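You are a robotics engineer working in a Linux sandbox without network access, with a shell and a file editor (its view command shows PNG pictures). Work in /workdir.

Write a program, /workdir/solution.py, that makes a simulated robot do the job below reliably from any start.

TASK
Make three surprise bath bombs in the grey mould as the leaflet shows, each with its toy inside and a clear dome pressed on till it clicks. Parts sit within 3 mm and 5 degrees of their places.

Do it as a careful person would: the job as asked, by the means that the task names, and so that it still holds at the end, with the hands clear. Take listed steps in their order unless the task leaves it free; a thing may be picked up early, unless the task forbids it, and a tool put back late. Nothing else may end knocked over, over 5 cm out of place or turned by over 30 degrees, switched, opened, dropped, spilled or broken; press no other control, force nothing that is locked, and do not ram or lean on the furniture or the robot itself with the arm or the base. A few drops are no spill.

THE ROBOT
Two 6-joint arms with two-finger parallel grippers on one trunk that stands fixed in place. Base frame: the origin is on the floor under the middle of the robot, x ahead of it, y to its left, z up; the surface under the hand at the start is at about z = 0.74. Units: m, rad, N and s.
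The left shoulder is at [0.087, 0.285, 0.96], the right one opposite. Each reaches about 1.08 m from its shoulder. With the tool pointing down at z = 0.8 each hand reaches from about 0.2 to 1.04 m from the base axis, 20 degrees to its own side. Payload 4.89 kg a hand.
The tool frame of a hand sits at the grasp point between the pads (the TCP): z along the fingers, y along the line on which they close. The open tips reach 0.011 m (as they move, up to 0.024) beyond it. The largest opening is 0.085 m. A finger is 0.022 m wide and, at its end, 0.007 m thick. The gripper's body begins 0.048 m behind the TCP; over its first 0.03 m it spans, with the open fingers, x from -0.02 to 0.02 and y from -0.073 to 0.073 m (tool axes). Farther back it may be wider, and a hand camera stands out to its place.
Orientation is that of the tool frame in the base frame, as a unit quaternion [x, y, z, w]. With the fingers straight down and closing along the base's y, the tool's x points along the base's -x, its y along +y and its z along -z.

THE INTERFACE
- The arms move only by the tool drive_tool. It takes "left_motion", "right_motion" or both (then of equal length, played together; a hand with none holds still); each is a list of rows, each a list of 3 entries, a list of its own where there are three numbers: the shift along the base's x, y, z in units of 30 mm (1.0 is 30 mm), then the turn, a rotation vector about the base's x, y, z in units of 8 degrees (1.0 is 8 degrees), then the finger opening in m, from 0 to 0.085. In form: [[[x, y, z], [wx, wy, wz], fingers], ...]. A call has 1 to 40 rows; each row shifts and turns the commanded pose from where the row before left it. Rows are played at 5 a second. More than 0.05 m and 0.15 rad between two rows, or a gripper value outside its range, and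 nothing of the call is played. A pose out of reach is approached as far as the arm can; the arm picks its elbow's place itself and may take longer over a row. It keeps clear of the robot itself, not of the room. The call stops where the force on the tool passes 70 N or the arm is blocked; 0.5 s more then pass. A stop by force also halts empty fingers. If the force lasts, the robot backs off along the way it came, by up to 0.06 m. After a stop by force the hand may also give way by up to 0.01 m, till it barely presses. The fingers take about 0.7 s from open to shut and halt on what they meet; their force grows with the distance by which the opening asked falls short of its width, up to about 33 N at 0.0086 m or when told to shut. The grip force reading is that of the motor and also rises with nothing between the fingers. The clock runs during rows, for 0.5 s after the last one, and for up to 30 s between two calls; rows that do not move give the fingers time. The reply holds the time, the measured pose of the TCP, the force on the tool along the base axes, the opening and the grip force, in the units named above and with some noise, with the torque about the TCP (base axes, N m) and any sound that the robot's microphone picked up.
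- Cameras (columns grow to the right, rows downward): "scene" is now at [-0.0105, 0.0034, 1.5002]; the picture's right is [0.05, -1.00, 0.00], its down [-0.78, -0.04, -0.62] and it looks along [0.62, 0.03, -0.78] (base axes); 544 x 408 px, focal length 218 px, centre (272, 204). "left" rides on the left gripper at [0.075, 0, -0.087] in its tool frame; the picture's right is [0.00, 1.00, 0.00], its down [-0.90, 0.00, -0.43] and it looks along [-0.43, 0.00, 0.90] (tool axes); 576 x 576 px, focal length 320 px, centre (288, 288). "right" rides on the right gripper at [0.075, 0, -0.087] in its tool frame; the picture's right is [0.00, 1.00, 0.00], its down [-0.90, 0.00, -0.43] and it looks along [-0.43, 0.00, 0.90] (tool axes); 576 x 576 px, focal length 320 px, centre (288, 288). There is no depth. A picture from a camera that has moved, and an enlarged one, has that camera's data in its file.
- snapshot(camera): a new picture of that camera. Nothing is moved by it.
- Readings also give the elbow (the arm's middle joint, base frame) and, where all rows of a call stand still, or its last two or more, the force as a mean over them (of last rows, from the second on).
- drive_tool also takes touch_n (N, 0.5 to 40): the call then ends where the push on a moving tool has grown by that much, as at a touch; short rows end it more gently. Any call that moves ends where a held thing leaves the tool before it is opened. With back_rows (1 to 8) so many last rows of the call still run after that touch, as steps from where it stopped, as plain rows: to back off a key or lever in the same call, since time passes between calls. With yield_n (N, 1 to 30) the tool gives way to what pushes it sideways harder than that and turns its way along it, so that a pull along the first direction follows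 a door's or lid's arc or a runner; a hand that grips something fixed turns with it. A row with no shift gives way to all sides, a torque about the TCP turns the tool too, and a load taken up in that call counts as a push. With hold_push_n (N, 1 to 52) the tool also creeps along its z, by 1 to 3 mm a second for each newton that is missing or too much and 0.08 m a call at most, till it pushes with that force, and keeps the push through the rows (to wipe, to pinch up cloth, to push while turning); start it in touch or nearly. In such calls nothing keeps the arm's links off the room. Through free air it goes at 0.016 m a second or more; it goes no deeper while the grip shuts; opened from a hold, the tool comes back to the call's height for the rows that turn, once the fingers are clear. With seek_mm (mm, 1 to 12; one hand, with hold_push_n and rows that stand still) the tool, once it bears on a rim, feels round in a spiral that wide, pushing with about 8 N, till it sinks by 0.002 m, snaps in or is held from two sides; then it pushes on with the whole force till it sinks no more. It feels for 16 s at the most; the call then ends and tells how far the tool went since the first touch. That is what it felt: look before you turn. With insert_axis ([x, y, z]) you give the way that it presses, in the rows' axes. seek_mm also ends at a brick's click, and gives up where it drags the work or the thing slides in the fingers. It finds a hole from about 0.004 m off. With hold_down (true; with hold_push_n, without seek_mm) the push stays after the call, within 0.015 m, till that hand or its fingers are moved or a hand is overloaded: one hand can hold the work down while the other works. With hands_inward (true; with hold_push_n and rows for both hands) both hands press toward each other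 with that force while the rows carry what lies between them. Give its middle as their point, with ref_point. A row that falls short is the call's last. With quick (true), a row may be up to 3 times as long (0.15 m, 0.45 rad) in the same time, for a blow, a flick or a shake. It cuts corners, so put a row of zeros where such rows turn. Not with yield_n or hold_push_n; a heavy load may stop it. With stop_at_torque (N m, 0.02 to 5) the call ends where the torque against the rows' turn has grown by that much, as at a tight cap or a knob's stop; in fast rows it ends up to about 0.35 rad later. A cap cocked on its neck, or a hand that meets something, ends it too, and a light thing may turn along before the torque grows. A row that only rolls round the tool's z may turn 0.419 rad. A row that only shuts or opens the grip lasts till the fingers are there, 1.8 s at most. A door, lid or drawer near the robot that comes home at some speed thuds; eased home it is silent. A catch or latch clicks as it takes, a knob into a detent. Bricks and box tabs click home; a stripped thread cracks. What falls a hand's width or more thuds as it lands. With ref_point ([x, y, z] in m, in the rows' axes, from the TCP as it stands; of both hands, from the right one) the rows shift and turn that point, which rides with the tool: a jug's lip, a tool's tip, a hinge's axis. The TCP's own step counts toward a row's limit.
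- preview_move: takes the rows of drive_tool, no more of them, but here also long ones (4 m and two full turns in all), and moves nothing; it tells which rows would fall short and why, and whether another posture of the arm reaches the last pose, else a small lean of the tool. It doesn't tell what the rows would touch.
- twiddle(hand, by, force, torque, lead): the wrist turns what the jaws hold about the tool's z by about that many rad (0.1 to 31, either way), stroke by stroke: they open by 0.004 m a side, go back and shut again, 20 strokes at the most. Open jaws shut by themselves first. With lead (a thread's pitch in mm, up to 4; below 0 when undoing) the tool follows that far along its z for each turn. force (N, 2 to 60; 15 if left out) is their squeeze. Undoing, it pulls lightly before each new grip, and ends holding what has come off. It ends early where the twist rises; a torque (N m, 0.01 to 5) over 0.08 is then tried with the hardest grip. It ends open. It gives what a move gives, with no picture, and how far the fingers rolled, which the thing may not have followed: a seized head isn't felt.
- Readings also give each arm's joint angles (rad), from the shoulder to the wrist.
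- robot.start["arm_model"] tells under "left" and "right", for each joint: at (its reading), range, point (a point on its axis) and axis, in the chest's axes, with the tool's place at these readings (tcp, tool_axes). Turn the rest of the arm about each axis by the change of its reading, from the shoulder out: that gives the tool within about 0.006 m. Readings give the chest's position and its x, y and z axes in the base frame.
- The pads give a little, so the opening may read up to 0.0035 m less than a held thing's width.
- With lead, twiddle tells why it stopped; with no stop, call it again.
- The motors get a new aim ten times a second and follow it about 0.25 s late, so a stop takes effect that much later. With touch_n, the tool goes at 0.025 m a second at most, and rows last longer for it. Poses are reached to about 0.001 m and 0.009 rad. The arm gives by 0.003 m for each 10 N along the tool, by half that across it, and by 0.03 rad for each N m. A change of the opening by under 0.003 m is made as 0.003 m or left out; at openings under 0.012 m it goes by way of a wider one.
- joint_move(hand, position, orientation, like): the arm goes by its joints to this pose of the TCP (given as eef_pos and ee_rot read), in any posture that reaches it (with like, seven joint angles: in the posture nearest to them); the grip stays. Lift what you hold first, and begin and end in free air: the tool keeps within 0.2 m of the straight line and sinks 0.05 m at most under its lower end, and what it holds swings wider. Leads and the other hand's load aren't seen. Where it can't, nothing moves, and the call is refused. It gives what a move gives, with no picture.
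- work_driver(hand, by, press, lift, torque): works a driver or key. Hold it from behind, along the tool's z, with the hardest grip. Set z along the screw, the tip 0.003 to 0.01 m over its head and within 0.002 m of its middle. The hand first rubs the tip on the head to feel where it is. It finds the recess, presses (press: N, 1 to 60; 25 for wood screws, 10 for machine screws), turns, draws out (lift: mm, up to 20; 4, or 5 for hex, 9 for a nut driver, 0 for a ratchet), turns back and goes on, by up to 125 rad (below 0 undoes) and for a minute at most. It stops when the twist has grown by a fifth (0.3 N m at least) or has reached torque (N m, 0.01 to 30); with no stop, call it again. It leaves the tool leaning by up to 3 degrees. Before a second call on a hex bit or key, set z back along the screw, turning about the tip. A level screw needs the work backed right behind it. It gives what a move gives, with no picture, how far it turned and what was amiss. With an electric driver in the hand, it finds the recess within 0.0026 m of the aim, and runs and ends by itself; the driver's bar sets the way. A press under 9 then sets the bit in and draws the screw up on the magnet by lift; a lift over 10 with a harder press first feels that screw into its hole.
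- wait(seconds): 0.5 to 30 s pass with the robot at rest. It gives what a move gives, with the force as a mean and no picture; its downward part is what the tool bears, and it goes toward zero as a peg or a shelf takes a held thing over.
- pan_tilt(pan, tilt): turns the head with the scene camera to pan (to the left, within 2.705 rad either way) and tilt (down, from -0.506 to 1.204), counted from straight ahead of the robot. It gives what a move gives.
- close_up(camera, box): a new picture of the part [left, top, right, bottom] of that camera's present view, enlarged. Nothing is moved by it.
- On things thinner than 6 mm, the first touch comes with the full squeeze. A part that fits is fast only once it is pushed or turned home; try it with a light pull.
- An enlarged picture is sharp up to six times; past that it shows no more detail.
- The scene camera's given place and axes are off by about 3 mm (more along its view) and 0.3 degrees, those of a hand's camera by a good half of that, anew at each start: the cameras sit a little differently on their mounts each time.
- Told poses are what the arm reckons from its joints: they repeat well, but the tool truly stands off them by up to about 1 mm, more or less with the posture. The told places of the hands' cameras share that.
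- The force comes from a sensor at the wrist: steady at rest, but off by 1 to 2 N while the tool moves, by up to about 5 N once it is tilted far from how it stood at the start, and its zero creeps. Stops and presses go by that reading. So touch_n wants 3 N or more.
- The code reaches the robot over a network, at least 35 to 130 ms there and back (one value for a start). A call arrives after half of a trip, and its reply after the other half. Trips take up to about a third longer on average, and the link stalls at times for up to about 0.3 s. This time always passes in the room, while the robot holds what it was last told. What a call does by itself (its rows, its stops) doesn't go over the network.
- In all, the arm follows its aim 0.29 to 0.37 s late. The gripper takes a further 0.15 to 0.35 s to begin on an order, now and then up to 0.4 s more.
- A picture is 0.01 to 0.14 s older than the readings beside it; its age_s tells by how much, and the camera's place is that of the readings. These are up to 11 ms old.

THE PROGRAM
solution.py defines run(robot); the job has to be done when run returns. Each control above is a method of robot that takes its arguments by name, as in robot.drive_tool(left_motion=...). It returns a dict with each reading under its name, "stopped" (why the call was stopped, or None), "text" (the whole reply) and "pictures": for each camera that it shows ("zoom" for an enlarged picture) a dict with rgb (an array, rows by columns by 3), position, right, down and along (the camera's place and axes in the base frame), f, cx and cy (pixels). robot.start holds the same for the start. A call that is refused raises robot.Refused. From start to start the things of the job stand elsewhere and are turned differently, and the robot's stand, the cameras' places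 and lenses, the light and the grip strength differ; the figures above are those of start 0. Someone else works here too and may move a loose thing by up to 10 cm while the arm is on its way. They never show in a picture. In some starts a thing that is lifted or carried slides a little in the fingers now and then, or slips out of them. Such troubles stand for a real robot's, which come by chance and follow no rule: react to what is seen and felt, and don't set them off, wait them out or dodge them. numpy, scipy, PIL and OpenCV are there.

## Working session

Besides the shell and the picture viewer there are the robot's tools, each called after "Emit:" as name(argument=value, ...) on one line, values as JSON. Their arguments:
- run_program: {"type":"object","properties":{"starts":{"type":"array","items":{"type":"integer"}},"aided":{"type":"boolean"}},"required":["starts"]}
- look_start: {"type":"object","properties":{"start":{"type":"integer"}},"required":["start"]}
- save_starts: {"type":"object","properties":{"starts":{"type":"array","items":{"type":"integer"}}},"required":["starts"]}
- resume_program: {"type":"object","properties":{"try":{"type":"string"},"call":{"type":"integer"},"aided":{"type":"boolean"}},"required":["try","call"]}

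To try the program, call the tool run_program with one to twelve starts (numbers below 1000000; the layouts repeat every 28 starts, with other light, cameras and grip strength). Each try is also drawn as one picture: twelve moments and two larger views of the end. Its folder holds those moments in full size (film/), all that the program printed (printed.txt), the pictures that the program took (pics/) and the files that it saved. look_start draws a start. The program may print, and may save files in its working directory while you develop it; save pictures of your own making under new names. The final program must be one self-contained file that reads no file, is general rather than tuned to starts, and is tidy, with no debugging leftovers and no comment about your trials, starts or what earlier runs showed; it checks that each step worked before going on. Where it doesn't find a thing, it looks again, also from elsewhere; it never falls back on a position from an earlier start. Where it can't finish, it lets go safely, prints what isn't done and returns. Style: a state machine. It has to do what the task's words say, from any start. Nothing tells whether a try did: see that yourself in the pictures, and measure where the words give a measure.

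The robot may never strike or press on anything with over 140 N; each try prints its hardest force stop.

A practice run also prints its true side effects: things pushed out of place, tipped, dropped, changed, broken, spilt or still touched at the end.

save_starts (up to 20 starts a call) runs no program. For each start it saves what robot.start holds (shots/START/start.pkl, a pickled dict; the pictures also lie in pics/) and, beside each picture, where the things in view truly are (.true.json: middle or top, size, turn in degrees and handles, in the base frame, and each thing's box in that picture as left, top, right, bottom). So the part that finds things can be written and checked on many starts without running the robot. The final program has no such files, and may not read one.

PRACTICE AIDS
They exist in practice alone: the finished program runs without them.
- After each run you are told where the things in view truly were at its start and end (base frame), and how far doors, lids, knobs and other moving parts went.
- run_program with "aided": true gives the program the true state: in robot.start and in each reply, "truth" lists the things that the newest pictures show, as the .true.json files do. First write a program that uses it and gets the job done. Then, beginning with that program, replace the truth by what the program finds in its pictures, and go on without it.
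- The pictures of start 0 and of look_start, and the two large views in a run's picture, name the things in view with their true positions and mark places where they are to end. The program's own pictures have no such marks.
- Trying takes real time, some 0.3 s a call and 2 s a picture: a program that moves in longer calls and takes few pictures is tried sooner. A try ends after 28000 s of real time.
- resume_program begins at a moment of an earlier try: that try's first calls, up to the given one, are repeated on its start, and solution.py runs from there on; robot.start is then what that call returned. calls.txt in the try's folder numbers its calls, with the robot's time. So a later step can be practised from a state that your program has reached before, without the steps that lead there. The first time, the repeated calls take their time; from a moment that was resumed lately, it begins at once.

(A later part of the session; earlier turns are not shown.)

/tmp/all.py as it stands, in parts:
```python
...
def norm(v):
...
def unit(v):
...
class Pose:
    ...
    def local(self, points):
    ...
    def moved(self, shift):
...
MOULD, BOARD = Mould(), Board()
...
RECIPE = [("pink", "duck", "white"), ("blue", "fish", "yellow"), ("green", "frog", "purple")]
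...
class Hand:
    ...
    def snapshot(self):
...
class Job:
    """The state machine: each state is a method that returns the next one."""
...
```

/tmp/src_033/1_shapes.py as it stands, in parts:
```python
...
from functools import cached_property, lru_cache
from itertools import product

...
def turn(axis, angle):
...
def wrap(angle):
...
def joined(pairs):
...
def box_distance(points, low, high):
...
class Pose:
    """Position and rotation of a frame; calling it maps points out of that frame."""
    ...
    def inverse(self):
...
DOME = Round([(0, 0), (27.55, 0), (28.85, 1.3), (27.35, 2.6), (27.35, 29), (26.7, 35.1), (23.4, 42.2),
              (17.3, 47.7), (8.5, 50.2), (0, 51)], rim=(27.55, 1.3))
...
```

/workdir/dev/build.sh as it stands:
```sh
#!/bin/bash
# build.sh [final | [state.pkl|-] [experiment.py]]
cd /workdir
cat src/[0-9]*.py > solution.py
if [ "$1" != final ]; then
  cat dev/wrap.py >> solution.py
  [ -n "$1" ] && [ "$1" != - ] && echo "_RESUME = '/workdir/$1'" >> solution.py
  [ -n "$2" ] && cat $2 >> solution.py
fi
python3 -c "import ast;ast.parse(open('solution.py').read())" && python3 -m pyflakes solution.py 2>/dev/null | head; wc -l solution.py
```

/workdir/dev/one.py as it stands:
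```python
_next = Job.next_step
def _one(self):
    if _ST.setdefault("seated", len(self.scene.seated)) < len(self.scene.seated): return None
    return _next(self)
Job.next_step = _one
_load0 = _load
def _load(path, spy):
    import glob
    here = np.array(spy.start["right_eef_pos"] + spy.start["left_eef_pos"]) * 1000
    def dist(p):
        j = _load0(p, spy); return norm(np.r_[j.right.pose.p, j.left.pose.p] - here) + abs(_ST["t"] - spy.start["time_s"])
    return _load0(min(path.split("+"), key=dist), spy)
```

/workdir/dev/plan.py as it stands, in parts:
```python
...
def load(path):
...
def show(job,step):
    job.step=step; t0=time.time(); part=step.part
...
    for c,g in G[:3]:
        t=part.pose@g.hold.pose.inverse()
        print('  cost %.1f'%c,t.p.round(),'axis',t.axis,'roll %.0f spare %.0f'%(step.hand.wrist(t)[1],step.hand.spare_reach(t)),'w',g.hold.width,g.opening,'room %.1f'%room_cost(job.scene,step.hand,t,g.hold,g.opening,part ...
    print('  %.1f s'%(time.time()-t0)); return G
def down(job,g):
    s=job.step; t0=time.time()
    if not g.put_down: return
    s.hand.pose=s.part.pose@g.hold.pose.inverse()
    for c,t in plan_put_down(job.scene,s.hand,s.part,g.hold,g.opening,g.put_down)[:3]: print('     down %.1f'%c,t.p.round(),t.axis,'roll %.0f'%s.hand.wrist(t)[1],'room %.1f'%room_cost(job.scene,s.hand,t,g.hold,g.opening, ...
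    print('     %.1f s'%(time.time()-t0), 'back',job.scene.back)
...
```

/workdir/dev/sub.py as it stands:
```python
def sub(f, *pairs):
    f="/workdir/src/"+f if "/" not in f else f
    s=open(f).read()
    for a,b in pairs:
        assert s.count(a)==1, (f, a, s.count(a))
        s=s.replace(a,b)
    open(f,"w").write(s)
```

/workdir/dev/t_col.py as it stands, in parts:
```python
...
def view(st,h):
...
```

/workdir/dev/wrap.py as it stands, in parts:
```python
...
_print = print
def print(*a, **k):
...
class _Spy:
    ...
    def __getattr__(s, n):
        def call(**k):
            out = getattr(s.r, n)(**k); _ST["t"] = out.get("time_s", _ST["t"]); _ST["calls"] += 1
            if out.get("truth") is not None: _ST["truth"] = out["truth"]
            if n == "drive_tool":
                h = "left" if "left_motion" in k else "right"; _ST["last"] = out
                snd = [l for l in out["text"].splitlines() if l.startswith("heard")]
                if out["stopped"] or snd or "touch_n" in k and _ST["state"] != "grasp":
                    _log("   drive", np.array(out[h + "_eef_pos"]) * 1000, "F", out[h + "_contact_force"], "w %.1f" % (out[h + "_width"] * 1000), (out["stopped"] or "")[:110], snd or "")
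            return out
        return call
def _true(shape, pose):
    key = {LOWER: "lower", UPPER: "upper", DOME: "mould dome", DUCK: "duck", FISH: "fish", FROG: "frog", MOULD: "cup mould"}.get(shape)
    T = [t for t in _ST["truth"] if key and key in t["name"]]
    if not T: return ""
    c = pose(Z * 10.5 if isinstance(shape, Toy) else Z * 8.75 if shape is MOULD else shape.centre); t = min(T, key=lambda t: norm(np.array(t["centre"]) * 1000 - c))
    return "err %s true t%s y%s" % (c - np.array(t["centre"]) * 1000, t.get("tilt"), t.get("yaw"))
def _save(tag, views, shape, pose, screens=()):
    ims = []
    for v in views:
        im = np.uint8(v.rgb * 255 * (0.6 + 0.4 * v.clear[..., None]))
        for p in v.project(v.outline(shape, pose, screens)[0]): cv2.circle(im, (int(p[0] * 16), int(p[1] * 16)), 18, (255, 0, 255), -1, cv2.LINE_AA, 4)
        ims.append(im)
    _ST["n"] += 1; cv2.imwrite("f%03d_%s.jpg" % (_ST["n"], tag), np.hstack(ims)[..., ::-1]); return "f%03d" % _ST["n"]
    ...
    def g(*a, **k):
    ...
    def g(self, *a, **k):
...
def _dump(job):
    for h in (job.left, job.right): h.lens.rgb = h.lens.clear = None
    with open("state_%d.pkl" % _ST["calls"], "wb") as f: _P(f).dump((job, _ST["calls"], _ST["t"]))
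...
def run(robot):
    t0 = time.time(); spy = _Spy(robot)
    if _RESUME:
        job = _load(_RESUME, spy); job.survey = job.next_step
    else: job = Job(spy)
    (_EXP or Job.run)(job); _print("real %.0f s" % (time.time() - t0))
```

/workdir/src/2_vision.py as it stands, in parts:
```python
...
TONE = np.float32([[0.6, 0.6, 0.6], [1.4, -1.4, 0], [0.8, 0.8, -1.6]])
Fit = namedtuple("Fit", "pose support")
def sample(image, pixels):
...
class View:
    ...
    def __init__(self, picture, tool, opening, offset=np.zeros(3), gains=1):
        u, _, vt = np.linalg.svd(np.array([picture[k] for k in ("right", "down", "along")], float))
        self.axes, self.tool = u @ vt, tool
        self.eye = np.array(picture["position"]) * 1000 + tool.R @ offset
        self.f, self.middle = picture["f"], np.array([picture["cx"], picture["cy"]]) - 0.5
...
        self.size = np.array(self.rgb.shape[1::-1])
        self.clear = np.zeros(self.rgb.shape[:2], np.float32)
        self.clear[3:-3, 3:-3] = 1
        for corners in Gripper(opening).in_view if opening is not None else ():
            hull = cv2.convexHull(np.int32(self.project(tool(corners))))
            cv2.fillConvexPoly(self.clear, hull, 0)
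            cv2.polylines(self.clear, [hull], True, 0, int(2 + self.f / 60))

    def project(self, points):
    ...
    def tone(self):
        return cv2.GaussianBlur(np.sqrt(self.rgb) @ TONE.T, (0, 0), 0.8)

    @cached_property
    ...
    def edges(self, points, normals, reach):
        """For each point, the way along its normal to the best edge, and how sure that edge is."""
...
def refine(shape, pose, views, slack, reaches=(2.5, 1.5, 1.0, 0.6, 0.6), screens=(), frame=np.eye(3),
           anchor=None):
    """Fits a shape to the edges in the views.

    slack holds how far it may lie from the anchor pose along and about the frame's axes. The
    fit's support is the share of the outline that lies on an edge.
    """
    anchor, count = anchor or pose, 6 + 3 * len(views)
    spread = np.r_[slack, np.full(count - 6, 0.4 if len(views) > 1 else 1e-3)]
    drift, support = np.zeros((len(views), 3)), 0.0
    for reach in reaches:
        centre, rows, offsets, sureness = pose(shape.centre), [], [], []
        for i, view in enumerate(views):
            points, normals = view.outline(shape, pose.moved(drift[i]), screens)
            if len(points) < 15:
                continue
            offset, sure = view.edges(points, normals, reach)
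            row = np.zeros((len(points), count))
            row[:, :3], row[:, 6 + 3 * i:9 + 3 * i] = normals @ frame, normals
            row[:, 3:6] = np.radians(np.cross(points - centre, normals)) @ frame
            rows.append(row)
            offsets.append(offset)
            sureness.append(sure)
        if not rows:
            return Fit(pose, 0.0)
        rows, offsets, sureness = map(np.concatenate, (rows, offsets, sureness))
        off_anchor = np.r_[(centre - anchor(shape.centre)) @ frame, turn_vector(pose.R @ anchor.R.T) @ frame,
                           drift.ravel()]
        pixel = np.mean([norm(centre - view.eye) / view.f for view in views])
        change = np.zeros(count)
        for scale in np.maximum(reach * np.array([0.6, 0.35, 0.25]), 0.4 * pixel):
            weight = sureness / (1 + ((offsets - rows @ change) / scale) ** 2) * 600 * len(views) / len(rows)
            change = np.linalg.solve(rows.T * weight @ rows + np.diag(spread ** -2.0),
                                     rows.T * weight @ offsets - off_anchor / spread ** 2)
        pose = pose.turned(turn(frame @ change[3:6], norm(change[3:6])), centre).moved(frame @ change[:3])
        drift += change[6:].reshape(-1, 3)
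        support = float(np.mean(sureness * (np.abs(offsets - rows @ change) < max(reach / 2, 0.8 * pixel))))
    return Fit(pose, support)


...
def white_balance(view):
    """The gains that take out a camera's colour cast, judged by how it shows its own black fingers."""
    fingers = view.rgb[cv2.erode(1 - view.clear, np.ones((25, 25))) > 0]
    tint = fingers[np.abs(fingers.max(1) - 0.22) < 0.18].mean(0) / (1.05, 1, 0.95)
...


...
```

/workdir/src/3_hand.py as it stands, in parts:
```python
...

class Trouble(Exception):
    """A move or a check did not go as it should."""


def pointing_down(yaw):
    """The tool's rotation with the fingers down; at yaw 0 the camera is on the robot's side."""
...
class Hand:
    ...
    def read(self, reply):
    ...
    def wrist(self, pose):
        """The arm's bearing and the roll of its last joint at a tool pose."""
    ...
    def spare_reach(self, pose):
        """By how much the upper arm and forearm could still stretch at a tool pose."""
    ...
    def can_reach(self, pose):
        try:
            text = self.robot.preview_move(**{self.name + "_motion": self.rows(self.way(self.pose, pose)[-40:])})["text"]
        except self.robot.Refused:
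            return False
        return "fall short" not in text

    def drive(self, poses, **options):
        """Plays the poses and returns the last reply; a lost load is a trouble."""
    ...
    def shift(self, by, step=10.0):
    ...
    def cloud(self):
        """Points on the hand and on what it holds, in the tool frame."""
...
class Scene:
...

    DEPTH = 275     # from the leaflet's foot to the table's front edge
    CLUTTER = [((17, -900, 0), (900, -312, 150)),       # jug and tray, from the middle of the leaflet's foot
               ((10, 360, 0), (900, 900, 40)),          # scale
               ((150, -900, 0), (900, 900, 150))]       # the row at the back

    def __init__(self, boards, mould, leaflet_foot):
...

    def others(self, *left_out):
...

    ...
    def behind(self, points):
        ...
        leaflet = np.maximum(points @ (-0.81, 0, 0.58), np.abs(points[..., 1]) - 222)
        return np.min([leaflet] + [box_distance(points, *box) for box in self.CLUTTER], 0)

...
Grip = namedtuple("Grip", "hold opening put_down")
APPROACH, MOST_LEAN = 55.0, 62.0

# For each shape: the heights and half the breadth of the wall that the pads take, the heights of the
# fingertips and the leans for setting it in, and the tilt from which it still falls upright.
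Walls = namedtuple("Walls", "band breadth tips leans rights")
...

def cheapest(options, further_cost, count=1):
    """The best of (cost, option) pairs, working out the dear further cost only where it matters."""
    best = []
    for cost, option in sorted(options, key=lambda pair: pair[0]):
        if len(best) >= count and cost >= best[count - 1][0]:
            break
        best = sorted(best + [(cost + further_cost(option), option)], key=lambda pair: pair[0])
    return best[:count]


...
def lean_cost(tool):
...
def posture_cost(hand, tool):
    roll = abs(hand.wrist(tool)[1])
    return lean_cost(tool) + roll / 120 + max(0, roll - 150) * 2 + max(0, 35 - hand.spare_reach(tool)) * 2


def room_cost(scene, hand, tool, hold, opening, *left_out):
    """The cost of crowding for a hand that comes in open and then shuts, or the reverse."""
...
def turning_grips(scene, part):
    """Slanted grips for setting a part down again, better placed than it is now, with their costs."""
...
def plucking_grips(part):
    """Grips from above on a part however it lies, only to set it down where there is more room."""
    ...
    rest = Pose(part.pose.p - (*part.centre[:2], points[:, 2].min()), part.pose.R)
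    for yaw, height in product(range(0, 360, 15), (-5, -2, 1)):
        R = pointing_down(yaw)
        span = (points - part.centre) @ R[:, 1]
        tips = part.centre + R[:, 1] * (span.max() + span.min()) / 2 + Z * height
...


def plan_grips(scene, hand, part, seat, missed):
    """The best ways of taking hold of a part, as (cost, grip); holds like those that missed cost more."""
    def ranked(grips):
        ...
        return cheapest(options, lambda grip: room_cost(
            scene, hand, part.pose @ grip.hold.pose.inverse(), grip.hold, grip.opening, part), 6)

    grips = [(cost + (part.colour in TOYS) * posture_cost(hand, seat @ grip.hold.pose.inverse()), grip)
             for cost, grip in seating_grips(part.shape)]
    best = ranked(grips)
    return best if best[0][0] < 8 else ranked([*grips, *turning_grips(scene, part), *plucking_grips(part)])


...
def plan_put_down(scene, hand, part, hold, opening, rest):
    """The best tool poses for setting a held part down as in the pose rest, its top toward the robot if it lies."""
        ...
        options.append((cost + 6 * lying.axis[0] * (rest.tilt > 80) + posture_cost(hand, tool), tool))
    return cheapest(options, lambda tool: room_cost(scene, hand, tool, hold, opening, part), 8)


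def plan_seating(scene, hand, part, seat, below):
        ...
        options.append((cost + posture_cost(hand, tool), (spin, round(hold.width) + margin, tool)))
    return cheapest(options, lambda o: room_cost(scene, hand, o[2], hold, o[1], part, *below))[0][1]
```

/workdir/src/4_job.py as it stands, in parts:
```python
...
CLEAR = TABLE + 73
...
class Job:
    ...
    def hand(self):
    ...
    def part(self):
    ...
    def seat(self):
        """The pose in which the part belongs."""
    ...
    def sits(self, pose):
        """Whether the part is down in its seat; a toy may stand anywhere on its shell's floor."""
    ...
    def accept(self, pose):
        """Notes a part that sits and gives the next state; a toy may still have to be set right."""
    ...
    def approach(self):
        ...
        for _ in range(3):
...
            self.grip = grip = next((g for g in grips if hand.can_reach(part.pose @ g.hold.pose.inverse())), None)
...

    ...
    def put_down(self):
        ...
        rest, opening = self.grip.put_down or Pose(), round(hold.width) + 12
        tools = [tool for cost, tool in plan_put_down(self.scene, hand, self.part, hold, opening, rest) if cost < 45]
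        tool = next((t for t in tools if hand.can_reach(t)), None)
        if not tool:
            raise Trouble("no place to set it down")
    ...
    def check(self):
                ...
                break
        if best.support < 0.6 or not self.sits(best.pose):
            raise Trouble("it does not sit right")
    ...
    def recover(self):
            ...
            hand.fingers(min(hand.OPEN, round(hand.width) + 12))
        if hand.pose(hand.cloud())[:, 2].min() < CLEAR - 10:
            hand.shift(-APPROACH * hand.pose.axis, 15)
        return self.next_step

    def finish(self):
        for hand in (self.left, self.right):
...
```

Emit:
resume_program(try="037_start84", call=309, aided=true)

```text
start 84: the program ran to its end; ended at 643 s after 12 calls; force stops 0; side effects: bomb high2 is still touched; picture: runs/038_start84/film.png
truly, at the start (base frame, m): three cup mould middle [0.651, -0.006, 0.749], turned -86.0 degrees; lower shell middle [0.542, 0.122, 0.754], turned -133.0 degrees; tiny toy duck middle [0.626, -0.146, 0.752], turned -80.0 degrees; upper shell middle [0.681, 0.301, 0.759], turned -163.0 degrees; lower shell middle [0.564, 0.36, 0.761], turned -87.0 degrees; tiny toy fish middle [0.717, -0.272, 0.758], turned -16.0 degrees; upper shell middle [0.645, 0.227, 0.759], turned 24.0 degrees; lower shell middle [0.567, 0.2, 0.761], turned 35.0 degrees; tiny toy frog middle [0.647, -0.382, 0.758], turned -95.0 degrees; upper shell middle [0.689, 0.373, 0.759], turned 169.0 degrees; mould dome middle [0.539, -0.143, 0.769], turned -153.0 degrees; mould dome middle [0.551, -0.294, 0.773], turned -121.0 degrees; mould dome middle [0.701, -0.407, 0.773], turned -7.0 degrees; measuring jug middle [0.815, -0.425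, 0.812], turned -90.0 degrees; toy and dome board middle [0.62, -0.305, 0.744], turned -90.0 degrees; shell board middle [0.613, 0.277, 0.744], turned -87.0 degrees
truly, at the end (base frame, m): three cup mould middle [0.651, -0.006, 0.749], turned -86.0 degrees; lower shell middle [0.653, 0.076, 0.761], turned -175.0 degrees; upper shell middle [0.654, 0.075, 0.783], turned 154.0 degrees; lower shell middle [0.657, -0.006, 0.761], turned -115.0 degrees; upper shell middle [0.656, -0.005, 0.783], turned -2.0 degrees; lower shell middle [0.663, -0.085, 0.761], turned 21.0 degrees; tiny toy frog middle [0.663, -0.084, 0.77], turned -117.0 degrees; upper shell middle [0.537, 0.478, 0.777], turned -155.0 degrees; mould dome middle [0.539, -0.143, 0.769], turned -153.0 degrees; mould dome middle [0.551, -0.294, 0.773], turned -121.0 degrees; mould dome middle [0.701, -0.407, 0.773], turned -7.0 degrees; shell board middle [0.613, 0.277, 0.744], turned -87.0 degrees; kitchen scale tare button middle [0.767, 0.39, 0.759], slid to -0.0 (shut 0.0, open 0.002); kitchen scale middle [0.853, 0.445, 0.749], turned -90.0 degrees; toy and dome board middle [0.62, -0.305, 0.744], turned -90.0 degrees
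truly, parts that move: kitchen scale tare button slides from 0 (shut) to 2 (open) mm: -0 at the start, -0 to -0 on the way, -0 at the end
(522, 471, 765) 70 30 0 [ 0.8  0.5 -0.3] [-0.3 -0.2 -0.9] (np.float64(16.144916772324017), np.float64(4.821880453099879)) left hand would fall short: row 20 (row 20: joint 4 at its end (1 is at the shoulder); short by 0.002 m and 0.087 rad; another posture of the arm reaches the last pose)
(522, 471, 765) 70 30 180 [ 0.8  0.5 -0.3] [0.3 0.2 0.9] (np.float64(16.144916772324017), np.float64(-175.17811954708014)) left hand would fall short: row 40 (row 40: joint 4 at its end (1 is at the shoulder); short by 0.002 m and 0.07 rad; another posture of the arm reaches the last pose)
(540, 480, 765) 70 0 0 [ 0.9  0.  -0.3] [-0.3  0.  -0.9] (np.float64(44.40138224831798), np.float64(-18.51812091114861)) left hand would fall short: row 18, 19, 20 (row 18: the arm would meet the robot's body; short by 0.001 m and 0.087 rad; another posture of the arm reaches the last pose)
(540, 480, 765) 70 0 180 [ 0.9  0.  -0.3] [ 0.3 -0.   0.9] (np.float64(44.40138224831798), np.float64(161.48187908867138)) left hand would fall short: row 36, 37, 38, 39, 40 (row 36: the arm would meet the robot's body; short by 0.001 m and 0.087 rad; another posture of the arm reaches the last pose)
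(600, 400, 765) 70 0 0 [ 0.9  0.  -0.3] [-0.3  0.  -0.9] (np.float64(21.65126525224637), np.float64(-7.731741794631557)) every row is in reach
(600, 400, 765) 70 0 180 [ 0.9  0.  -0.3] [ 0.3 -0.   0.9] (np.float64(21.65126525224637), np.float64(172.26825820518843)) every row is in reach
(600, 400, 765) 70 90 0 [ 0.   0.9 -0.3] [-0.  -0.3 -0.9] (np.float64(-11.578786607588905), np.float64(120.92341352669801)) every row is in reach
(600, 400, 765) 70 90 180 [ 0.   0.9 -0.3] [0.  0.3 0.9] (np.float64(-11.578786607588905), np.float64(-59.076586473482)) every row is in reach
(540, 480, 900) 70 0 0 [ 0.9  0.  -0.3] [-0.3  0.  -0.9] (np.float64(44.40138224831798), np.float64(-18.51812091114861)) every row is in reach
(540, 480, 900) 70 0 180 [ 0.9  0.  -0.3] [ 0.3 -0.   0.9] (np.float64(44.40138224831798), np.float64(161.48187908867138)) every row is in reach
(540, 480, 900) 0 0 0 [ 0.  0. -1.] [-1.  0.  0.] (np.float64(23.196929532315437), np.float64(-23.196929532292238)) every row is in reach
(540, 480, 900) 0 0 180 [ 0.  0. -1.] [ 1. -0.  0.] (np.float64(23.196929532315437), np.float64(156.80307046752773)) every row is in reach
real 2 s
```

```bash
cd /workdir; python3 - <<'E'
import sys; sys.path.insert(0,'dev')
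from sub import sub
sub('1_shapes.py',('from itertools import product','from heapq import heappop, heappush\nfrom itertools import islice, product'))
sub('2_vision.py',
('''        self.rgb = cv2.GaussianBlur(np.float32(picture["rgb"]) * gains / 255, (0, 0), 0.6)
''','''        self.raw = cv2.GaussianBlur(np.float32(picture["rgb"]) / 255, (0, 0), 0.6)
        self.rgb = np.minimum(self.raw * gains, np.min(gains))
'''),
('''cv2.GaussianBlur(np.sqrt(self.rgb) @ TONE.T, (0, 0), 0.8)
''','''cv2.GaussianBlur(np.sqrt(self.raw) @ TONE.T, (0, 0), 0.8)

    def dazzled(self, points, normals):
        """Where both sides of an edge are too bright for the camera to tell apart."""
        sides = [sample(self.raw, self.project(points + side * normals)) for side in (-1, 1)]
        return np.min(sides, (0, 2)) > 0.965
'''),
('''    fit's support is the share of the outline that lies on an edge.
''','''    fit's support is the share of the outline that lies on an edge; glare counts for part of one.
'''),
('centre, rows, offsets, sureness = pose(shape.centre), [], [], []','centre, found = pose(shape.centre), []'),
('''            offset, sure = view.edges(points, normals, reach)
''',''),
('''            rows.append(row)
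            offsets.append(offset)
            sureness.append(sure)
        if not rows:
            return Fit(pose, 0.0)
        rows, offsets, sureness = map(np.concatenate, (rows, offsets, sureness))
''','''            found.append((row, *view.edges(points, normals, reach), view.dazzled(points, normals)))
        if not found:
            return Fit(pose, 0.0)
        rows, offsets, sureness, dazzled = joined(found)
        sureness *= ~dazzled
'''),
('''        support = float(np.mean(sureness * (np.abs(offsets - rows @ change) < max(reach / 2, 0.8 * pixel))))
''','''        on_edge = np.abs(offsets - rows @ change) < max(reach / 2, 0.8 * pixel)
        support = float(np.mean(sureness * on_edge + 0.55 * dazzled))
'''),
('view.rgb[cv2.erode(1 - view.clear','view.raw[cv2.erode(1 - view.clear'),
)
sub('3_hand.py',
('''    CLUTTER = [((17, -900, 0), (900, -312, 150)),       # jug and tray, from the middle of the leaflet's foot
               ((10, 360, 0), (900, 900, 40)),          # scale
               ((150, -900, 0), (900, 900, 150))]       # the row at the back
''','''    CLUTTER = [((10, -900, 0), (900, -520, 80)),        # tray, from the middle of the leaflet's foot
               ((4, 350, 0), (900, 900, 25)),           # scale
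               ((150, -900, 0), (900, 900, 150))]       # the row at the back
'''),
('''        return np.min([leaflet] + [box''','''        jug = np.maximum(box_distance(points, (77, -440, 0), (77, -386, 900)) - 61, points[..., 2] - 147)
        return np.min([leaflet, jug] + [box'''),
('''def cheapest(options, further_cost, count=1):
    """The best of (cost, option) pairs, working out the dear further cost only where it matters."""
    best = []
    for cost, option in sorted(options, key=lambda pair: pair[0]):
        if len(best) >= count and cost >= best[count - 1][0]:
            break
        best = sorted(best + [(cost + further_cost(option), option)], key=lambda pair: pair[0])
    return best[:count]
''','''def cheapest(options, further_cost):
    """Yields (cost, option) pairs from the best on, working out the dear further cost only where it matters."""
    queue = sorted((cost, i, False) for i, (cost, _) in enumerate(options))
    while queue:
        cost, i, complete = heappop(queue)
        if complete:
            yield cost, options[i][1]
        else:
            heappush(queue, (cost + further_cost(options[i][1]), i, True))
'''),
('''    roll = abs(hand.wrist(tool)[1])
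    return lean_cost(tool) + roll / 120 + max(0, roll - 150) * 2 + max(0, 35 - hand.spare_reach(tool)) * 2
''','''    roll, spare = abs(hand.wrist(tool)[1]), hand.spare_reach(tool)
    return lean_cost(tool) + roll / 120 + max(0, roll - 150) * 2 + max(0, 35 - spare) * 2 + max(0, spare - 470) / 4
'''),
('''    for yaw, height in product(range(0, 360, 15), (-5, -2, 1)):
        R = pointing_down(yaw)
''','''    for yaw, lean, height in product(range(0, 360, 15), range(-30, 31, 15), (-4, -1, 2)):
        R = pointing_down(yaw) @ turn(Y, lean)
'''),
('''part.pose @ grip.hold.pose.inverse(), grip.hold, grip.opening, part), 6)
''','''part.pose @ grip.hold.pose.inverse(), grip.hold, grip.opening, part))
'''),
('''    best = ranked(grips)
    return best if best[0][0] < 8 else ranked([*grips, *turning_grips(scene, part), *plucking_grips(part)])
''','''    if next(ranked(grips))[0] > 8:
        grips += [*turning_grips(scene, part), *plucking_grips(part)]
    return islice(ranked(grips), 30)
'''),
('''    return cheapest(options, lambda tool: room_cost(scene, hand, tool, hold, opening, part), 8)''',
'''    return islice(cheapest(options, lambda tool: room_cost(scene, hand, tool, hold, opening, part)), 60)'''),
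('''    return cheapest(options, lambda o: room_cost(scene, hand, o[2], hold, o[1], part, *below))[0][1]''',
'''    return next(cheapest(options, lambda o: room_cost(scene, hand, o[2], hold, o[1], part, *below)))[1]'''),
)
sub('4_job.py',
('''            grips = [grip for _, grip in plan_grips(scene, hand, part, self.seat(), self.missed)]''','''            grips = (grip for _, grip in plan_grips(scene, hand, part, self.seat(), self.missed))'''),
('''        tools = [tool for cost, tool in plan_put_down(self.scene, hand, self.part, hold, opening, rest) if cost < 45]
        tool = next((t for t in tools if hand.can_reach(t)), None)
''','''        options = plan_put_down(self.scene, hand, self.part, hold, opening, rest)
        tool = next((tool for cost, tool in options if cost < 45 and hand.can_reach(tool)), None)
'''),
('''        if best.support < 0.6 or not self.sits(best.pose):''','''        if part.shape is DOME and best.support < 0.75:
            return self.accept(seat)        # it was felt to go down, and the press will tell
        if best.support < 0.6 or not self.sits(best.pose):'''),
)
s=open('dev/plan.py').read().replace('G=plan_grips(job.scene,step.hand,part,job.seat(),[])','G=list(islice(plan_grips(job.scene,step.hand,part,job.seat(),[]),3))').replace('in plan_put_down(job.scene,s.hand,s.part,g.hold,g.opening,g.put_down)[:3]','in islice(plan_put_down(job.scene,s.hand,s.part,g.hold,g.opening,g.put_down),3)'); open('dev/plan.py','w').write(s)
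s=open('dev/wrap.py').read().replace("h.lens.rgb = h.lens.clear = None","h.lens.rgb = h.lens.raw = h.lens.clear = None").replace("np.uint8(v.rgb * 255","np.uint8(v.raw * 255"); open('dev/wrap.py','w').write(s)
E
cd dev; python3 -c "
from plan import *
job=load('runs/037_start202/state_188.pkl'); s=job.steps[5]; G=show(job,s); down(job,G[0][1])
job=load('runs/037_start84/state_293.pkl'); s=job.steps[8]; s.part.pose=Pose((536.7,478.3,764.1),turn(X,180)); G=show(job,s); down(job,G[0][1])
"; grep -B12 -A12 "mould has been moved" ../runs/037_start144/log.txt | cut -c1-160
```

```text
  cost 53.8 [ 726. -280.  769.] axis [ 0.5  -0.   -0.87] roll -1 spare 359 w 25.103008592002936 34 room 1.0 down tilt 92
  cost 54.2 [ 726. -278.  769.] axis [ 0.48 -0.13 -0.87] roll -17 spare 347 w 26.656533501876737 36 room 0.3 down tilt 92
  cost 56.8 [ 726. -280.  772.] axis [ 0.5  -0.   -0.87] roll -1 spare 360 w 25.103008592002936 34 room 1.0 down tilt 92
  1.3 s
     down -0.6 [569. -35. 769.] [-0.43  0.25 -0.87] roll 137 room 0.0
     down -0.5 [549. -35. 769.] [-0.43  0.25 -0.87] roll 137 room 0.0
     down -0.4 [569.  -5. 769.] [-0.43  0.25 -0.87] roll 135 room 0.0
     0.5 s back 738.0
  cost 31.8 [546. 484. 766.] axis [-0.75 -0.43 -0.5 ] roll 2 spare 195 w 48 60 room 0.0 down tilt 50
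  cost 31.8 [547. 481. 766.] axis [-0.84 -0.22 -0.5 ] roll -3 spare 184 w 48 60 room 0.0 down tilt 50
  cost 31.8 [544. 486. 766.] axis [-0.61 -0.61 -0.5 ] roll 7 spare 217 w 48 60 room 0.0 down tilt 50
  1.7 s
     down 9.6 [542. 291. 773.] [ 0.81  0.47 -0.34] roll 22 room 0.0
     down 9.8 [542. 261. 773.] [ 0.81  0.47 -0.34] roll 25 room 0.0
     down 10.1 [542. 231. 773.] [ 0.81  0.47 -0.34] roll 29 room 0.0
     1.0 s back 737.0
 783 #398    fit f106 Mould [657.1  -4.3 740. ] t0.0 y118.9 s0.85 err [ 0.1 -0.3 -0.2] true t0 y119.0
 783 #399    fit f107 Round [642.8  62.6 812.8] t1.0 y-0.4 s0.99 err [0.3 0.6 0.3] true t0 y-85.0
 783 #399    fit f108 Round [642.6  62.6 812.9] t0.9 y-1.1 s0.99 err [0.2 0.6 0.4] true t0 y-85.0
 783 #399    fit f109 Round [613.7  62.9 771.5] t0.0 y89.6 s0.89 err [-0.3  0.9  0.5] true t0 y117.0
 783 #399 SET_IN dome for the green cup w 54.5
 783 #399    goal [608.6  63.1 787.6] aside [0.5 0. ] lean 14.0 held [ 4.  -0.1 34.9] planned [ 3.8  0.  34.3]
 788 #401    drive [608.9  62.6 795.6] F [1.4, 1.0, 2.0] w 56.0  
 792 #402    drive [608.6  63.7 791.5] F [1.0, 1.1, 1.5] w 56.0 stopped in row 14 (right hand): the force on the tool changed by as much as was asked; the comma
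 815 #406 CHECK dome for the green cup w 67.3
 819 #409    fit f110 Mould [658.   -3.8 740. ] t0.0 y118.0 s0.51 err [-3.   4.2 -0.2] true t0 y118.0
 819 #409 SEARCH_MOULD dome for the green cup w 85.3
 822 #411    fit f111 Mould [660.8  -6.7 740. ] t0.0 y118.1 s0.91 err [-0.2  1.3 -0.2] true t0 y118.0
 822 #411 PRINT dome for the green cup: the mould has been moved
 822 #411 RECOVER dome for the green cup w 85.3
 822 #411 LOCATE dome for the green cup w 85.3
 832 #415    fit f112 Round [617.9  60.4 753.8] t0.5 y-1.7 s0.92 err [0.1 0.3 1.3] true t0 y-85.0
 832 #415 APPROACH dome for the green cup w 85.3
 837 #419    fit f113 Round [617.9  60.4 752.7] t0.0 y-1.7 s0.89 err [-0.1  0.4  0.2] true t0 y-85.0
 837 #419 GRASP dome for the green cup w 85.3
 837 #419    tool [617.9  60.4 784.6] lean 0 roll -77 open 69 width 55 room 6.3 
 848 #424 AIM dome for the green cup w 56.0
 853 #426    fit f114 Mould [661.7  -7.7 740. ] t0.0 y118.0 s0.94 err [ 0.7  0.3 -0.2] true t0 y118.0
 853 #427    fit f115 Round [634.5  86.4 814.2] t0.2 y102.2 s0.99 err [ 0.4 -0.7  1.7] true t0 y21.0
 853 #427    fit f116 Round [634.8  86.8 813.4] t0.5 y103.0 s1.00 err [ 0.6 -0.3  0.9] true t0 y21.0
 853 #427    fit f117 Round [618.4  60.9 771.5] t0.0 y88.7 s0.93 err [ 0.4 -0.1  0.5] true t0 y119.0
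```

```bash
cd /workdir; ls runs/037_start144 | grep -v "^f[0-9]\|^state"; ls runs/037_start144/pics | tail -5;  ls runs/037_start144/film | head -5; cat dev/trace.py
```

```text
calls.txt
film
film.png
log.txt
pics
printed.txt
solution.py
478_zoom.png
487_right.json
487_right.png
488_zoom.json
488_zoom.png
00_0s.png
01_44s.png
02_73s.png
03_110s.png
04_147s.png

_drive0 = Hand.drive
def _trace(tag, hand):
    out = hand.robot.snapshot(camera=hand.name)
    c = _ST["job"].seat().p
    _log("   TRUE", tag, [(t["name"][:5], (np.array(t["centre"]) * 1000 - c * (1, 1, 0)).round(1).tolist(), t.get("tilt")) for t in out["truth"] if norm(np.array(t["centre"][:2]) * 1000 - c[:2]) < 15 and "mould" != t["name"][-5:]])
def _drive(self, poses, **k):
    r = _drive0(self, poses, **k)
    if _ST["state"] in ("set_in", "press"): _trace("z %.1f w %.1f" % (self.pose.p[2], self.width), self)
    return r
Hand.drive = _drive
_init_next = Job.next_step
def _nx(self):
    _ST["job"] = self
    return _init_next(self)
Job.next_step = _nx
```

```bash
cd /workdir; python3 - <<'E'
s=open('dev/wrap.py').read()
s=s.replace('''_ST["truth"] = out["truth"]
''','''_ST["truth"] = out["truth"]; _track(out["truth"])
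''')
s=s.replace('''def _true(shape''','''_CUPS = [{}, {}, {}]
def _track(T):
    M = [t for t in T if "cup mould" in t["name"]]
    if not M: return
    m = Pose(np.array(M[0]["centre"]) * 1000, turn(Z, M[0]["yaw"]))
    for cup, rec in zip(MOULD.CUPS, _CUPS):
        now = {}
        for t in T:
            kind = {"lower": "L", "upper": "U", "tiny ": "T", "mould": "D"}.get(t["name"][:5])
            d = m.local(np.array(t["centre"]) * 1000) - cup
            if kind and norm(d[:2]) < 14 and t["centre"][2] < 0.792: now[kind] = (norm(d[:2]), round(t["centre"][2] * 1000), t.get("tilt"), wrap(t["yaw"] - M[0]["yaw"]), t["name"][9:])
        rec.update(now)
        if "T" in now and "L" in rec: rec["ref"] = rec["L"][3]
def _verdict(spy):
    if spy.snapshot(camera="scene").get("truth") is None: return
    out = []
    for rec, row in zip(_CUPS, RECIPE):
        bad = [(k, rec.get(k)) for k, z in zip("LTUD", (761, 770, 783, 777)) if k not in rec or rec[k][0] > 2.6 or abs(rec[k][1] - z) > 0 or rec[k][2] > 1]
        if "T" in rec and "ref" in rec: out.append("%s %.1fmm %+.0f%+.0f" % (rec["T"][4], rec["T"][0], wrap(rec["T"][3] + 30), wrap(rec["L"][3] - rec["ref"])))
        if bad: out.append("BAD %s" % bad)
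    print("VERDICT", " | ".join(out))
def _true(shape''',1)
s=s.replace('(_EXP or Job.run)(job); _print("real %.0f s" % (time.time() - t0))','(_EXP or Job.run)(job); _verdict(spy)')
open('dev/wrap.py','w').write(s)
E
dev/build.sh runs/037_start202/state_183.pkl dev/one.py
```

```text
1792 solution.py
```

Emit:
resume_program(try="037_start202", call=183, aided=true)

```text
start 202: the program ran to its end; ended at 565 s after 81 calls; force stops 0; side effects: none; picture: runs/039_start202/film.png
truly, at the start (base frame, m): three cup mould middle [0.64, 0.09, 0.749], turned -90.0 degrees; lower shell middle [0.531, 0.304, 0.761], turned 117.0 degrees; tiny toy duck middle [0.645, -0.055, 0.752], turned 90.0 degrees; upper shell middle [0.665, 0.385, 0.759], turned -90.0 degrees; lower shell middle [0.511, 0.486, 0.758], turned 70.0 degrees; tiny toy fish middle [0.561, -0.097, 0.758], turned 4.0 degrees; upper shell middle [0.676, 0.256, 0.759], turned -173.0 degrees; lower shell middle [0.525, 0.217, 0.754], turned 143.0 degrees; upper shell middle [0.612, 0.451, 0.759], turned -106.0 degrees; mould dome middle [0.67, -0.152, 0.773], turned 55.0 degrees; mould dome middle [0.542, -0.157, 0.773], turned 179.0 degrees; mould dome middle [0.65, -0.299, 0.773], turned -89.0 degrees; toy and dome board middle [0.609, -0.212, 0.744], turned -89.0 degrees; shell board middle [0.62, 0.385, 0.744], turned -90.0 degrees; measuring jug middle [0.815, -0.325, 0.812], turned -90.0 degrees; kitchen scale tare button middle [0.767, 0.49, 0.759], slid to -0.0 (shut 0.0, open 0.002)
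truly, at the end (base frame, m): three cup mould middle [0.64, 0.09, 0.749], turned -90.0 degrees; lower shell middle [0.645, 0.17, 0.761], turned 103.0 degrees; tiny toy duck middle [0.645, 0.17, 0.77], turned -120.0 degrees; upper shell middle [0.665, 0.385, 0.759], turned -90.0 degrees; lower shell middle [0.646, 0.089, 0.761], turned 15.0 degrees; tiny toy fish middle [0.647, 0.09, 0.77], turned -119.0 degrees; upper shell middle [0.676, 0.256, 0.759], turned -173.0 degrees; lower shell middle [0.646, 0.011, 0.761], turned 128.0 degrees; tiny toy frog middle [0.647, 0.01, 0.77], turned -119.0 degrees; upper shell middle [0.612, 0.451, 0.759], turned -106.0 degrees; mould dome middle [0.67, -0.152, 0.773], turned 55.0 degrees; mould dome middle [0.542, -0.157, 0.773], turned 179.0 degrees; leaflet middle [0.832, 0.09, 0.873], turned -90.0 degrees; toy and dome board middle [0.609, -0.212, 0.744], turned -89.0 degrees; shell board middle [0.62, 0.385, 0.744], turned -90.0 degrees; strip and cover board middle [0.67, -0.172, 0.558], turned -90.0 degrees
truly, parts that move: kitchen scale tare button slides from 0 (shut) to 2 (open) mm: -0 at the start, -0 to -0 on the way, -0 at the end
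414 frog: the grip missed
565 VERDICT duck 1.0mm +0+0 | BAD [('U', None), ('D', None)] | fish 1.0mm +1+0 | BAD [('U', None), ('D', None)] | frog 1.0mm +1+0 | BAD [('U', None), ('D', None)]
```

```bash
cd /workdir; cut -c1-150 runs/039_start202/log.txt | head -60; dev/build.sh runs/037_start84/state_293.pkl dev/one.py
```

```text
 386 #183 LOCATE frog w 85.1
 394 #187    fit f001 Toy [ 727.7 -281.2  750.2] t91.7 y66.4 s0.95 err [0.1 0.7 0.9] true t92 y102.0
 394 #187 APPROACH frog w 85.1
 403 #191    fit f002 Toy [ 727.8 -281.8  750.1] t91.7 y66.4 s0.91 err [0.1 0.2 0.8] true t92 y102.0
 403 #191 GRASP frog w 85.1
 403 #191    tool [ 725.7 -280.5  769.4] lean 30 roll -0 open 34 width 25 room 0.9 turning
 414 #195 PRINT frog: the grip missed
 414 #195 RECOVER frog w 21.6
 418 #197 LOCATE frog w 33.9
 429 #202    fit f003 Toy [ 729.5 -285.5  748.8] t91.9 y100.8 s0.99 err [-0.2  0.5  0.4] true t92 y101.0
 429 #202 APPROACH frog w 85.1
 434 #206    fit f004 Toy [ 729.3 -285.7  748.9] t91.9 y100.8 s0.95 err [-0.4  0.2  0.6] true t92 y101.0
 434 #206 GRASP frog w 85.1
 434 #206    tool [ 727.3 -282.1  768.1] lean 30 roll -16 open 36 width 27 room 0.8 turning
 447 #211 PUT_DOWN frog w 25.3
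 458 #214    drive [ 586.6 -247.7  780.5] F [-0.8, 0.0, 1.4] w 25.3  
 461 #215    drive [ 587.7 -247.9  775.2] F [-0.7, 0.1, 1.5] w 25.3 stopped in row 11 (right hand): the force on the tool changed by as much as was as
 465 #217 LOCATE frog w 38.7
 477 #222    fit f005 Toy [ 588.8 -242.5  755.8] t92.2 y-108.9 s0.95 err [ 0.9 -0.  -0.7] true t92 y-109.0
 477 #222 APPROACH frog w 85.1
 481 #226    fit f006 Toy [ 588.2 -242.6  756.6] t92.2 y-108.9 s0.78 err [ 0.3 -0.2  0.1] true t92 y-109.0
 481 #226 GRASP frog w 85.1
 481 #226    tool [ 579.4 -239.4  777.2] lean 2 roll -25 open 35 width 23 room 0.0 turning
 495 #231 PUT_DOWN frog w 23.2
 504 #234    drive [ 558.1 -288.2  775.4] F [-2.3, 1.3, 4.0] w 23.2  
 507 #235    drive [ 558.  -288.3  768.3] F [-2.5, 1.6, 3.8] w 23.2  
 511 #237 LOCATE frog w 35.2
 523 #242    fit f007 Toy [ 558.  -277.5  747.6] t0.1 y-179.9 s0.96 err [-0.   0.5  0.1] true t0 y180.0
 523 #242 APPROACH frog w 85.1
 527 #246    fit f008 Toy [ 558.2 -277.7  747.5] t0.0 y-179.9 s0.87 err [ 0.2  0.3 -0. ] true t0 y180.0
 527 #246 GRASP frog w 85.1
 527 #246    tool [ 558.2 -277.7  779.7] lean 0 roll -1 open 30 width 16 room 0.0 
 541 #251 AIM frog w 16.0
 547 #253    fit f009 Mould [640.   90.7 740. ] t0.0 y-89.8 s1.00 err [-0.   0.7 -0.3] true t0 y-90.0
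 547 #254    fit f010 Toy [661.   36.2 812.6] t0.8 y-119.7 s0.93 err [ 0.1  1.  -0.9] true t0 y-120.0
 547 #254    fit f011 Toy [660.9  35.7 813.3] t0.6 y-120.1 s0.95 err [-0.1  0.6 -0.2] true t0 y-120.0
 547 #254    fit f012 Round [646.3  11.1 747.5] t0.0 y-119.3 s0.98 err [0.3 0.1 0.2] true t0 y128.0
 547 #254 SET_IN frog w 16.0
 547 #254    goal [646.9  11.2 792. ] aside [0.1 0.3] lean 0.6 held [ 0.5  0.5 32.6] planned [ 0.   0.  32.2]
 552 #256    drive [646.8  11.7 810.8] F [0.1, -0.4, 0.5] w 16.0  
 556 #257    drive [647.4  11.8 800.6] F [0.5, -0.3, 0.3] w 16.0  
 560 #259 CHECK frog w 28.0
 565 #262    fit f013 Mould [640.   90.7 740. ] t0.0 y-89.8 s0.98 err [ 0.   0.7 -0.3] true t0 y-90.0
 565 #263    fit f014 Toy [647.4  10.7 759.5] t0.3 y-118.9 s0.99 err [ 0.4  0.8 -0. ] true t0 y-119.0
 565 #263    off [1.1 0.  0. ] 0.9 0.3 cam [ 0.  -0.6 -1.4] [('lower', 761, 0), ('tiny ', 770, 0)]
 565 #264 PRINT VERDICT duck 1.0mm +0+0 | BAD [('U', None), ('D', None)] | fish 1.0mm +1+0 | BAD [('U', None), ('D', None)] | frog 1.0mm +1+0 | BAD [(
1792 solution.py
```

Emit:
resume_program(try="037_start84", call=293, aided=true)

```text
start 84: the program ran to its end; ended at 677 s after 38 calls; force stops 0; side effects: none; picture: runs/040_start84/film.png
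truly, at the start (base frame, m): three cup mould middle [0.651, -0.006, 0.749], turned -86.0 degrees; lower shell middle [0.542, 0.122, 0.754], turned -133.0 degrees; tiny toy duck middle [0.626, -0.146, 0.752], turned -80.0 degrees; upper shell middle [0.681, 0.301, 0.759], turned -163.0 degrees; lower shell middle [0.564, 0.36, 0.761], turned -87.0 degrees; tiny toy fish middle [0.717, -0.272, 0.758], turned -16.0 degrees; upper shell middle [0.645, 0.227, 0.759], turned 24.0 degrees; lower shell middle [0.567, 0.2, 0.761], turned 35.0 degrees; tiny toy frog middle [0.647, -0.382, 0.758], turned -95.0 degrees; upper shell middle [0.689, 0.373, 0.759], turned 169.0 degrees; mould dome middle [0.539, -0.143, 0.769], turned -153.0 degrees; mould dome middle [0.551, -0.294, 0.773], turned -121.0 degrees; mould dome middle [0.701, -0.407, 0.773], turned -7.0 degrees; measuring jug middle [0.815, -0.425, 0.812], turned -90.0 degrees; toy and dome board middle [0.62, -0.305, 0.744], turned -90.0 degrees; shell board middle [0.613, 0.277, 0.744], turned -87.0 degrees
truly, at the end (base frame, m): three cup mould middle [0.651, -0.006, 0.749], turned -86.0 degrees; upper shell middle [0.654, 0.075, 0.783], turned 154.0 degrees; upper shell middle [0.656, -0.005, 0.783], turned -2.0 degrees; lower shell middle [0.663, -0.085, 0.761], turned 21.0 degrees; tiny toy frog middle [0.663, -0.084, 0.77], turned -117.0 degrees; upper shell middle [0.52, 0.352, 0.759], turned 21.0 degrees; mould dome middle [0.539, -0.143, 0.769], turned -153.0 degrees; mould dome middle [0.551, -0.294, 0.773], turned -121.0 degrees; mould dome middle [0.701, -0.407, 0.773], turned -7.0 degrees; toy and dome board middle [0.62, -0.305, 0.744], turned -90.0 degrees; shell board middle [0.613, 0.277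, 0.744], turned -87.0 degrees
truly, parts that move: kitchen scale tare button slides from 0 (shut) to 2 (open) mm: -0 at the start, -0 to -0 on the way, -0 at the end
662 purple upper shell: the hand was held up
663 purple upper shell: the hand was held up
664 purple upper shell: the hand was held up
664 purple upper shell: the hand was held up
665 purple upper shell: the hand was held up
666 purple upper shell: the hand was held up
667 purple upper shell: the hand was held up
668 purple upper shell: the hand was held up
668 purple upper shell: the hand was held up
669 purple upper shell: the hand was held up
670 purple upper shell: the hand was held up
671 purple upper shell: the hand was held up
672 purple upper shell: the hand was held up
677 Not done: purple upper shell, dome for the pink cup, dome for the blue cup, dome for the green cup
677 VERDICT duck 0.9mm +0+0 | BAD [('U', (np.float64(2.708766830467037), 783, 0, -120.0, 'll')), ('D', None)] | fish 0.4mm +0+0 | BAD [('D', None)] | frog 1.5mm -1+0 | BAD [('U', None), ('D', None)]
```

```bash
cd /workdir; cut -c1-250 runs/040_start84/log.txt | head -24
```

```text
 605 #293 LOCATE purple upper shell w 44.1
 605 #293 SEARCH purple upper shell w 44.1
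 619 #300    fit f001 Round [536.5 478.4 764.3] t179.8 y146.7 s0.82 err [-0.4  0.4  0.3] true t180 y-155.0
 619 #300 APPROACH purple upper shell w 85.1
 629 #304    fit f002 Round [536.7 478.6 764.2] t179.7 y146.9 s0.83 err [-0.3  0.6  0.2] true t180 y-155.0
 629 #304 GRASP purple upper shell w 85.1
 629 #304    tool [546.9 481.4 765.9] lean 60 roll -3 open 60 width 48 room 0.0 turning
 642 #309 PUT_DOWN purple upper shell w 46.9
 652 #312    drive [525.  347.6 778.3] F [0.8, -1.6, -3.2] w 46.9  
 655 #313    drive [525.1 347.7 772.4] F [1.5, -1.5, -3.0] w 46.9 stopped in row 12 (left hand): the force on the tool changed by as much as was asked; the commanded pose now l 
 659 #315 LOCATE purple upper shell w 59.8
 662 #317    drive [488.7 311.5 791.7] F [1.4, -1.2, -3.4] w 85.1 stopped in row 1 (left hand): the arm was blocked (arm near the robot's body); the commanded pose is now the m 
 662 #317 PRINT purple upper shell: the hand was held up
 662 #317 RECOVER purple upper shell w 85.1
 663 #318    drive [488.6 311.4 791.7] F [1.6, -1.5, -3.2] w 85.1 stopped in row 1 (left hand): the arm was blocked (arm near the robot's body); the commanded pose is now the m 
 663 #318 PRINT purple upper shell: the hand was held up
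 663 #318 RECOVER purple upper shell w 85.1
 664 #319    drive [488.7 311.5 791.8] F [1.3, -1.2, -3.3] w 85.1 stopped in row 1 (left hand): the arm was blocked (arm near the robot's body); the commanded pose is now the m 
 664 #319 PRINT purple upper shell: the hand was held up
 664 #319 RECOVER purple upper shell w 85.1
 664 #320    drive [488.7 311.4 791.8] F [1.3, -1.1, -3.1] w 85.1 stopped in row 1 (left hand): the arm was blocked (arm near the robot's body); the commanded pose is now the m 
 664 #320 PRINT purple upper shell: the hand was held up
 664 #320 RECOVER purple upper shell w 85.1
 665 #321    drive [488.6 311.4 791.8] F [1.2, -1.4, -2.9] w 85.1 stopped in row 1 (left hand): the arm was blocked (arm near the robot's body); the commanded pose is now the m 
```

```bash
cd /workdir; python3 - <<'E'
import sys; sys.path.insert(0,'dev')
from sub import sub
sub('3_hand.py',
('''APPROACH, MOST_LEAN = 55.0, 62.0
''',''),
('''class Trouble(Exception):''','''APPROACH, MOST_LEAN = 55.0, 62.0


class Trouble(Exception):'''),
('''        try:
            text = self.robot.preview_move(**{self.name + "_motion": self.rows(self.way(self.pose, pose)[-40:])})["text"]
        except self.robot.Refused:
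            return False
        return "fall short" not in text
''','''        """Whether the arm can get to a pose, and from there back along the fingers and up."""
        back = pose.moved(-(APPROACH + 10) * pose.axis)
        rows = self.rows(self.way(self.pose, back)[::3] + [pose, back, back.moved(Z * 60)])
        try:
            return "fall short" not in self.robot.preview_move(**{self.name + "_motion": rows})["text"]
        except self.robot.Refused:
            return False
'''),
('''    roll, spare = abs(hand.wrist(tool)[1]), hand.spare_reach(tool)
    return lean_cost(tool) + roll / 120 + max(0, roll - 150) * 2 + max(0, 35 - spare) * 2 + max(0, spare - 470) / 4
''','''    """Grows as the tool leans, the wrist rolls, and the arm stretches or, behind a leaning tool, folds."""
    roll, spare, lean = abs(hand.wrist(tool)[1]), hand.spare_reach(tool), lean_cost(tool)
    return lean * max(1, (spare - 400) / 40) + roll / 120 + max(0, roll - 150) * 2 + max(0, 35 - spare) * 2
'''),
)
sub('4_job.py',
('''        if hand.pose(hand.cloud())[:, 2].min() < CLEAR - 10:
            hand.shift(-APPROACH * hand.pose.axis, 15)
        return''','''        if hand.pose(hand.cloud())[:, 2].min() < CLEAR - 10:
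            for way in (-hand.pose.axis, Z, unit(X + Z)):
                if not hand.drive(hand.way(hand.pose, hand.pose.moved(APPROACH * way), 15))["stopped"]:
                    break
        return'''))
E
dev/build.sh runs/037_start84/state_293.pkl dev/one.py
```

```text
1799 solution.py
```

Emit:
resume_program(try="037_start84", call=293, aided=true)

```text
start 84: the program ran to its end; ended at 809 s after 92 calls; force stops 0; side effects: none; picture: runs/041_start84/film.png
truly, at the start (base frame, m): three cup mould middle [0.651, -0.006, 0.749], turned -86.0 degrees; lower shell middle [0.542, 0.122, 0.754], turned -133.0 degrees; tiny toy duck middle [0.626, -0.146, 0.752], turned -80.0 degrees; upper shell middle [0.681, 0.301, 0.759], turned -163.0 degrees; lower shell middle [0.564, 0.36, 0.761], turned -87.0 degrees; tiny toy fish middle [0.717, -0.272, 0.758], turned -16.0 degrees; upper shell middle [0.645, 0.227, 0.759], turned 24.0 degrees; lower shell middle [0.567, 0.2, 0.761], turned 35.0 degrees; tiny toy frog middle [0.647, -0.382, 0.758], turned -95.0 degrees; upper shell middle [0.689, 0.373, 0.759], turned 169.0 degrees; mould dome middle [0.539, -0.143, 0.769], turned -153.0 degrees; mould dome middle [0.551, -0.294, 0.773], turned -121.0 degrees; mould dome middle [0.701, -0.407, 0.773], turned -7.0 degrees; measuring jug middle [0.815, -0.425, 0.812], turned -90.0 degrees; toy and dome board middle [0.62, -0.305, 0.744], turned -90.0 degrees; shell board middle [0.613, 0.277, 0.744], turned -87.0 degrees
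truly, at the end (base frame, m): three cup mould middle [0.651, -0.006, 0.749], turned -86.0 degrees; lower shell middle [0.653, 0.076, 0.761], turned -175.0 degrees; upper shell middle [0.654, 0.075, 0.783], turned 154.0 degrees; lower shell middle [0.657, -0.006, 0.761], turned -115.0 degrees; upper shell middle [0.656, -0.005, 0.783], turned -2.0 degrees; lower shell middle [0.663, -0.085, 0.761], turned 21.0 degrees; upper shell middle [0.663, -0.086, 0.783], turned 140.0 degrees; mould dome middle [0.539, -0.143, 0.769], turned -153.0 degrees; mould dome middle [0.551, -0.294, 0.773], turned -121.0 degrees; mould dome middle [0.701, -0.407, 0.773], turned -7.0 degrees; leaflet middle [0.832, -0.01, 0.873], turned -90.0 degrees; toy and dome board middle [0.62, -0.305, 0.744], turned -90.0 degrees; strip and cover board middle [0.67, -0.272, 0.558], turned -90.0 degrees; shell board middle [0.613, 0.277, 0.744], turned -87.0 degrees; measuring jug middle [0.815, -0.425, 0.812], turned -90.0 degrees
688 purple upper shell: the frog is not in its place
808 VERDICT BAD [('T', None), ('U', (np.float64(2.708766830467037), 783, 0, -120.0, 'll')), ('D', None)] | BAD [('T', None), ('D', None)] | frog 1.5mm +0+0 | BAD [('D', None)]
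```

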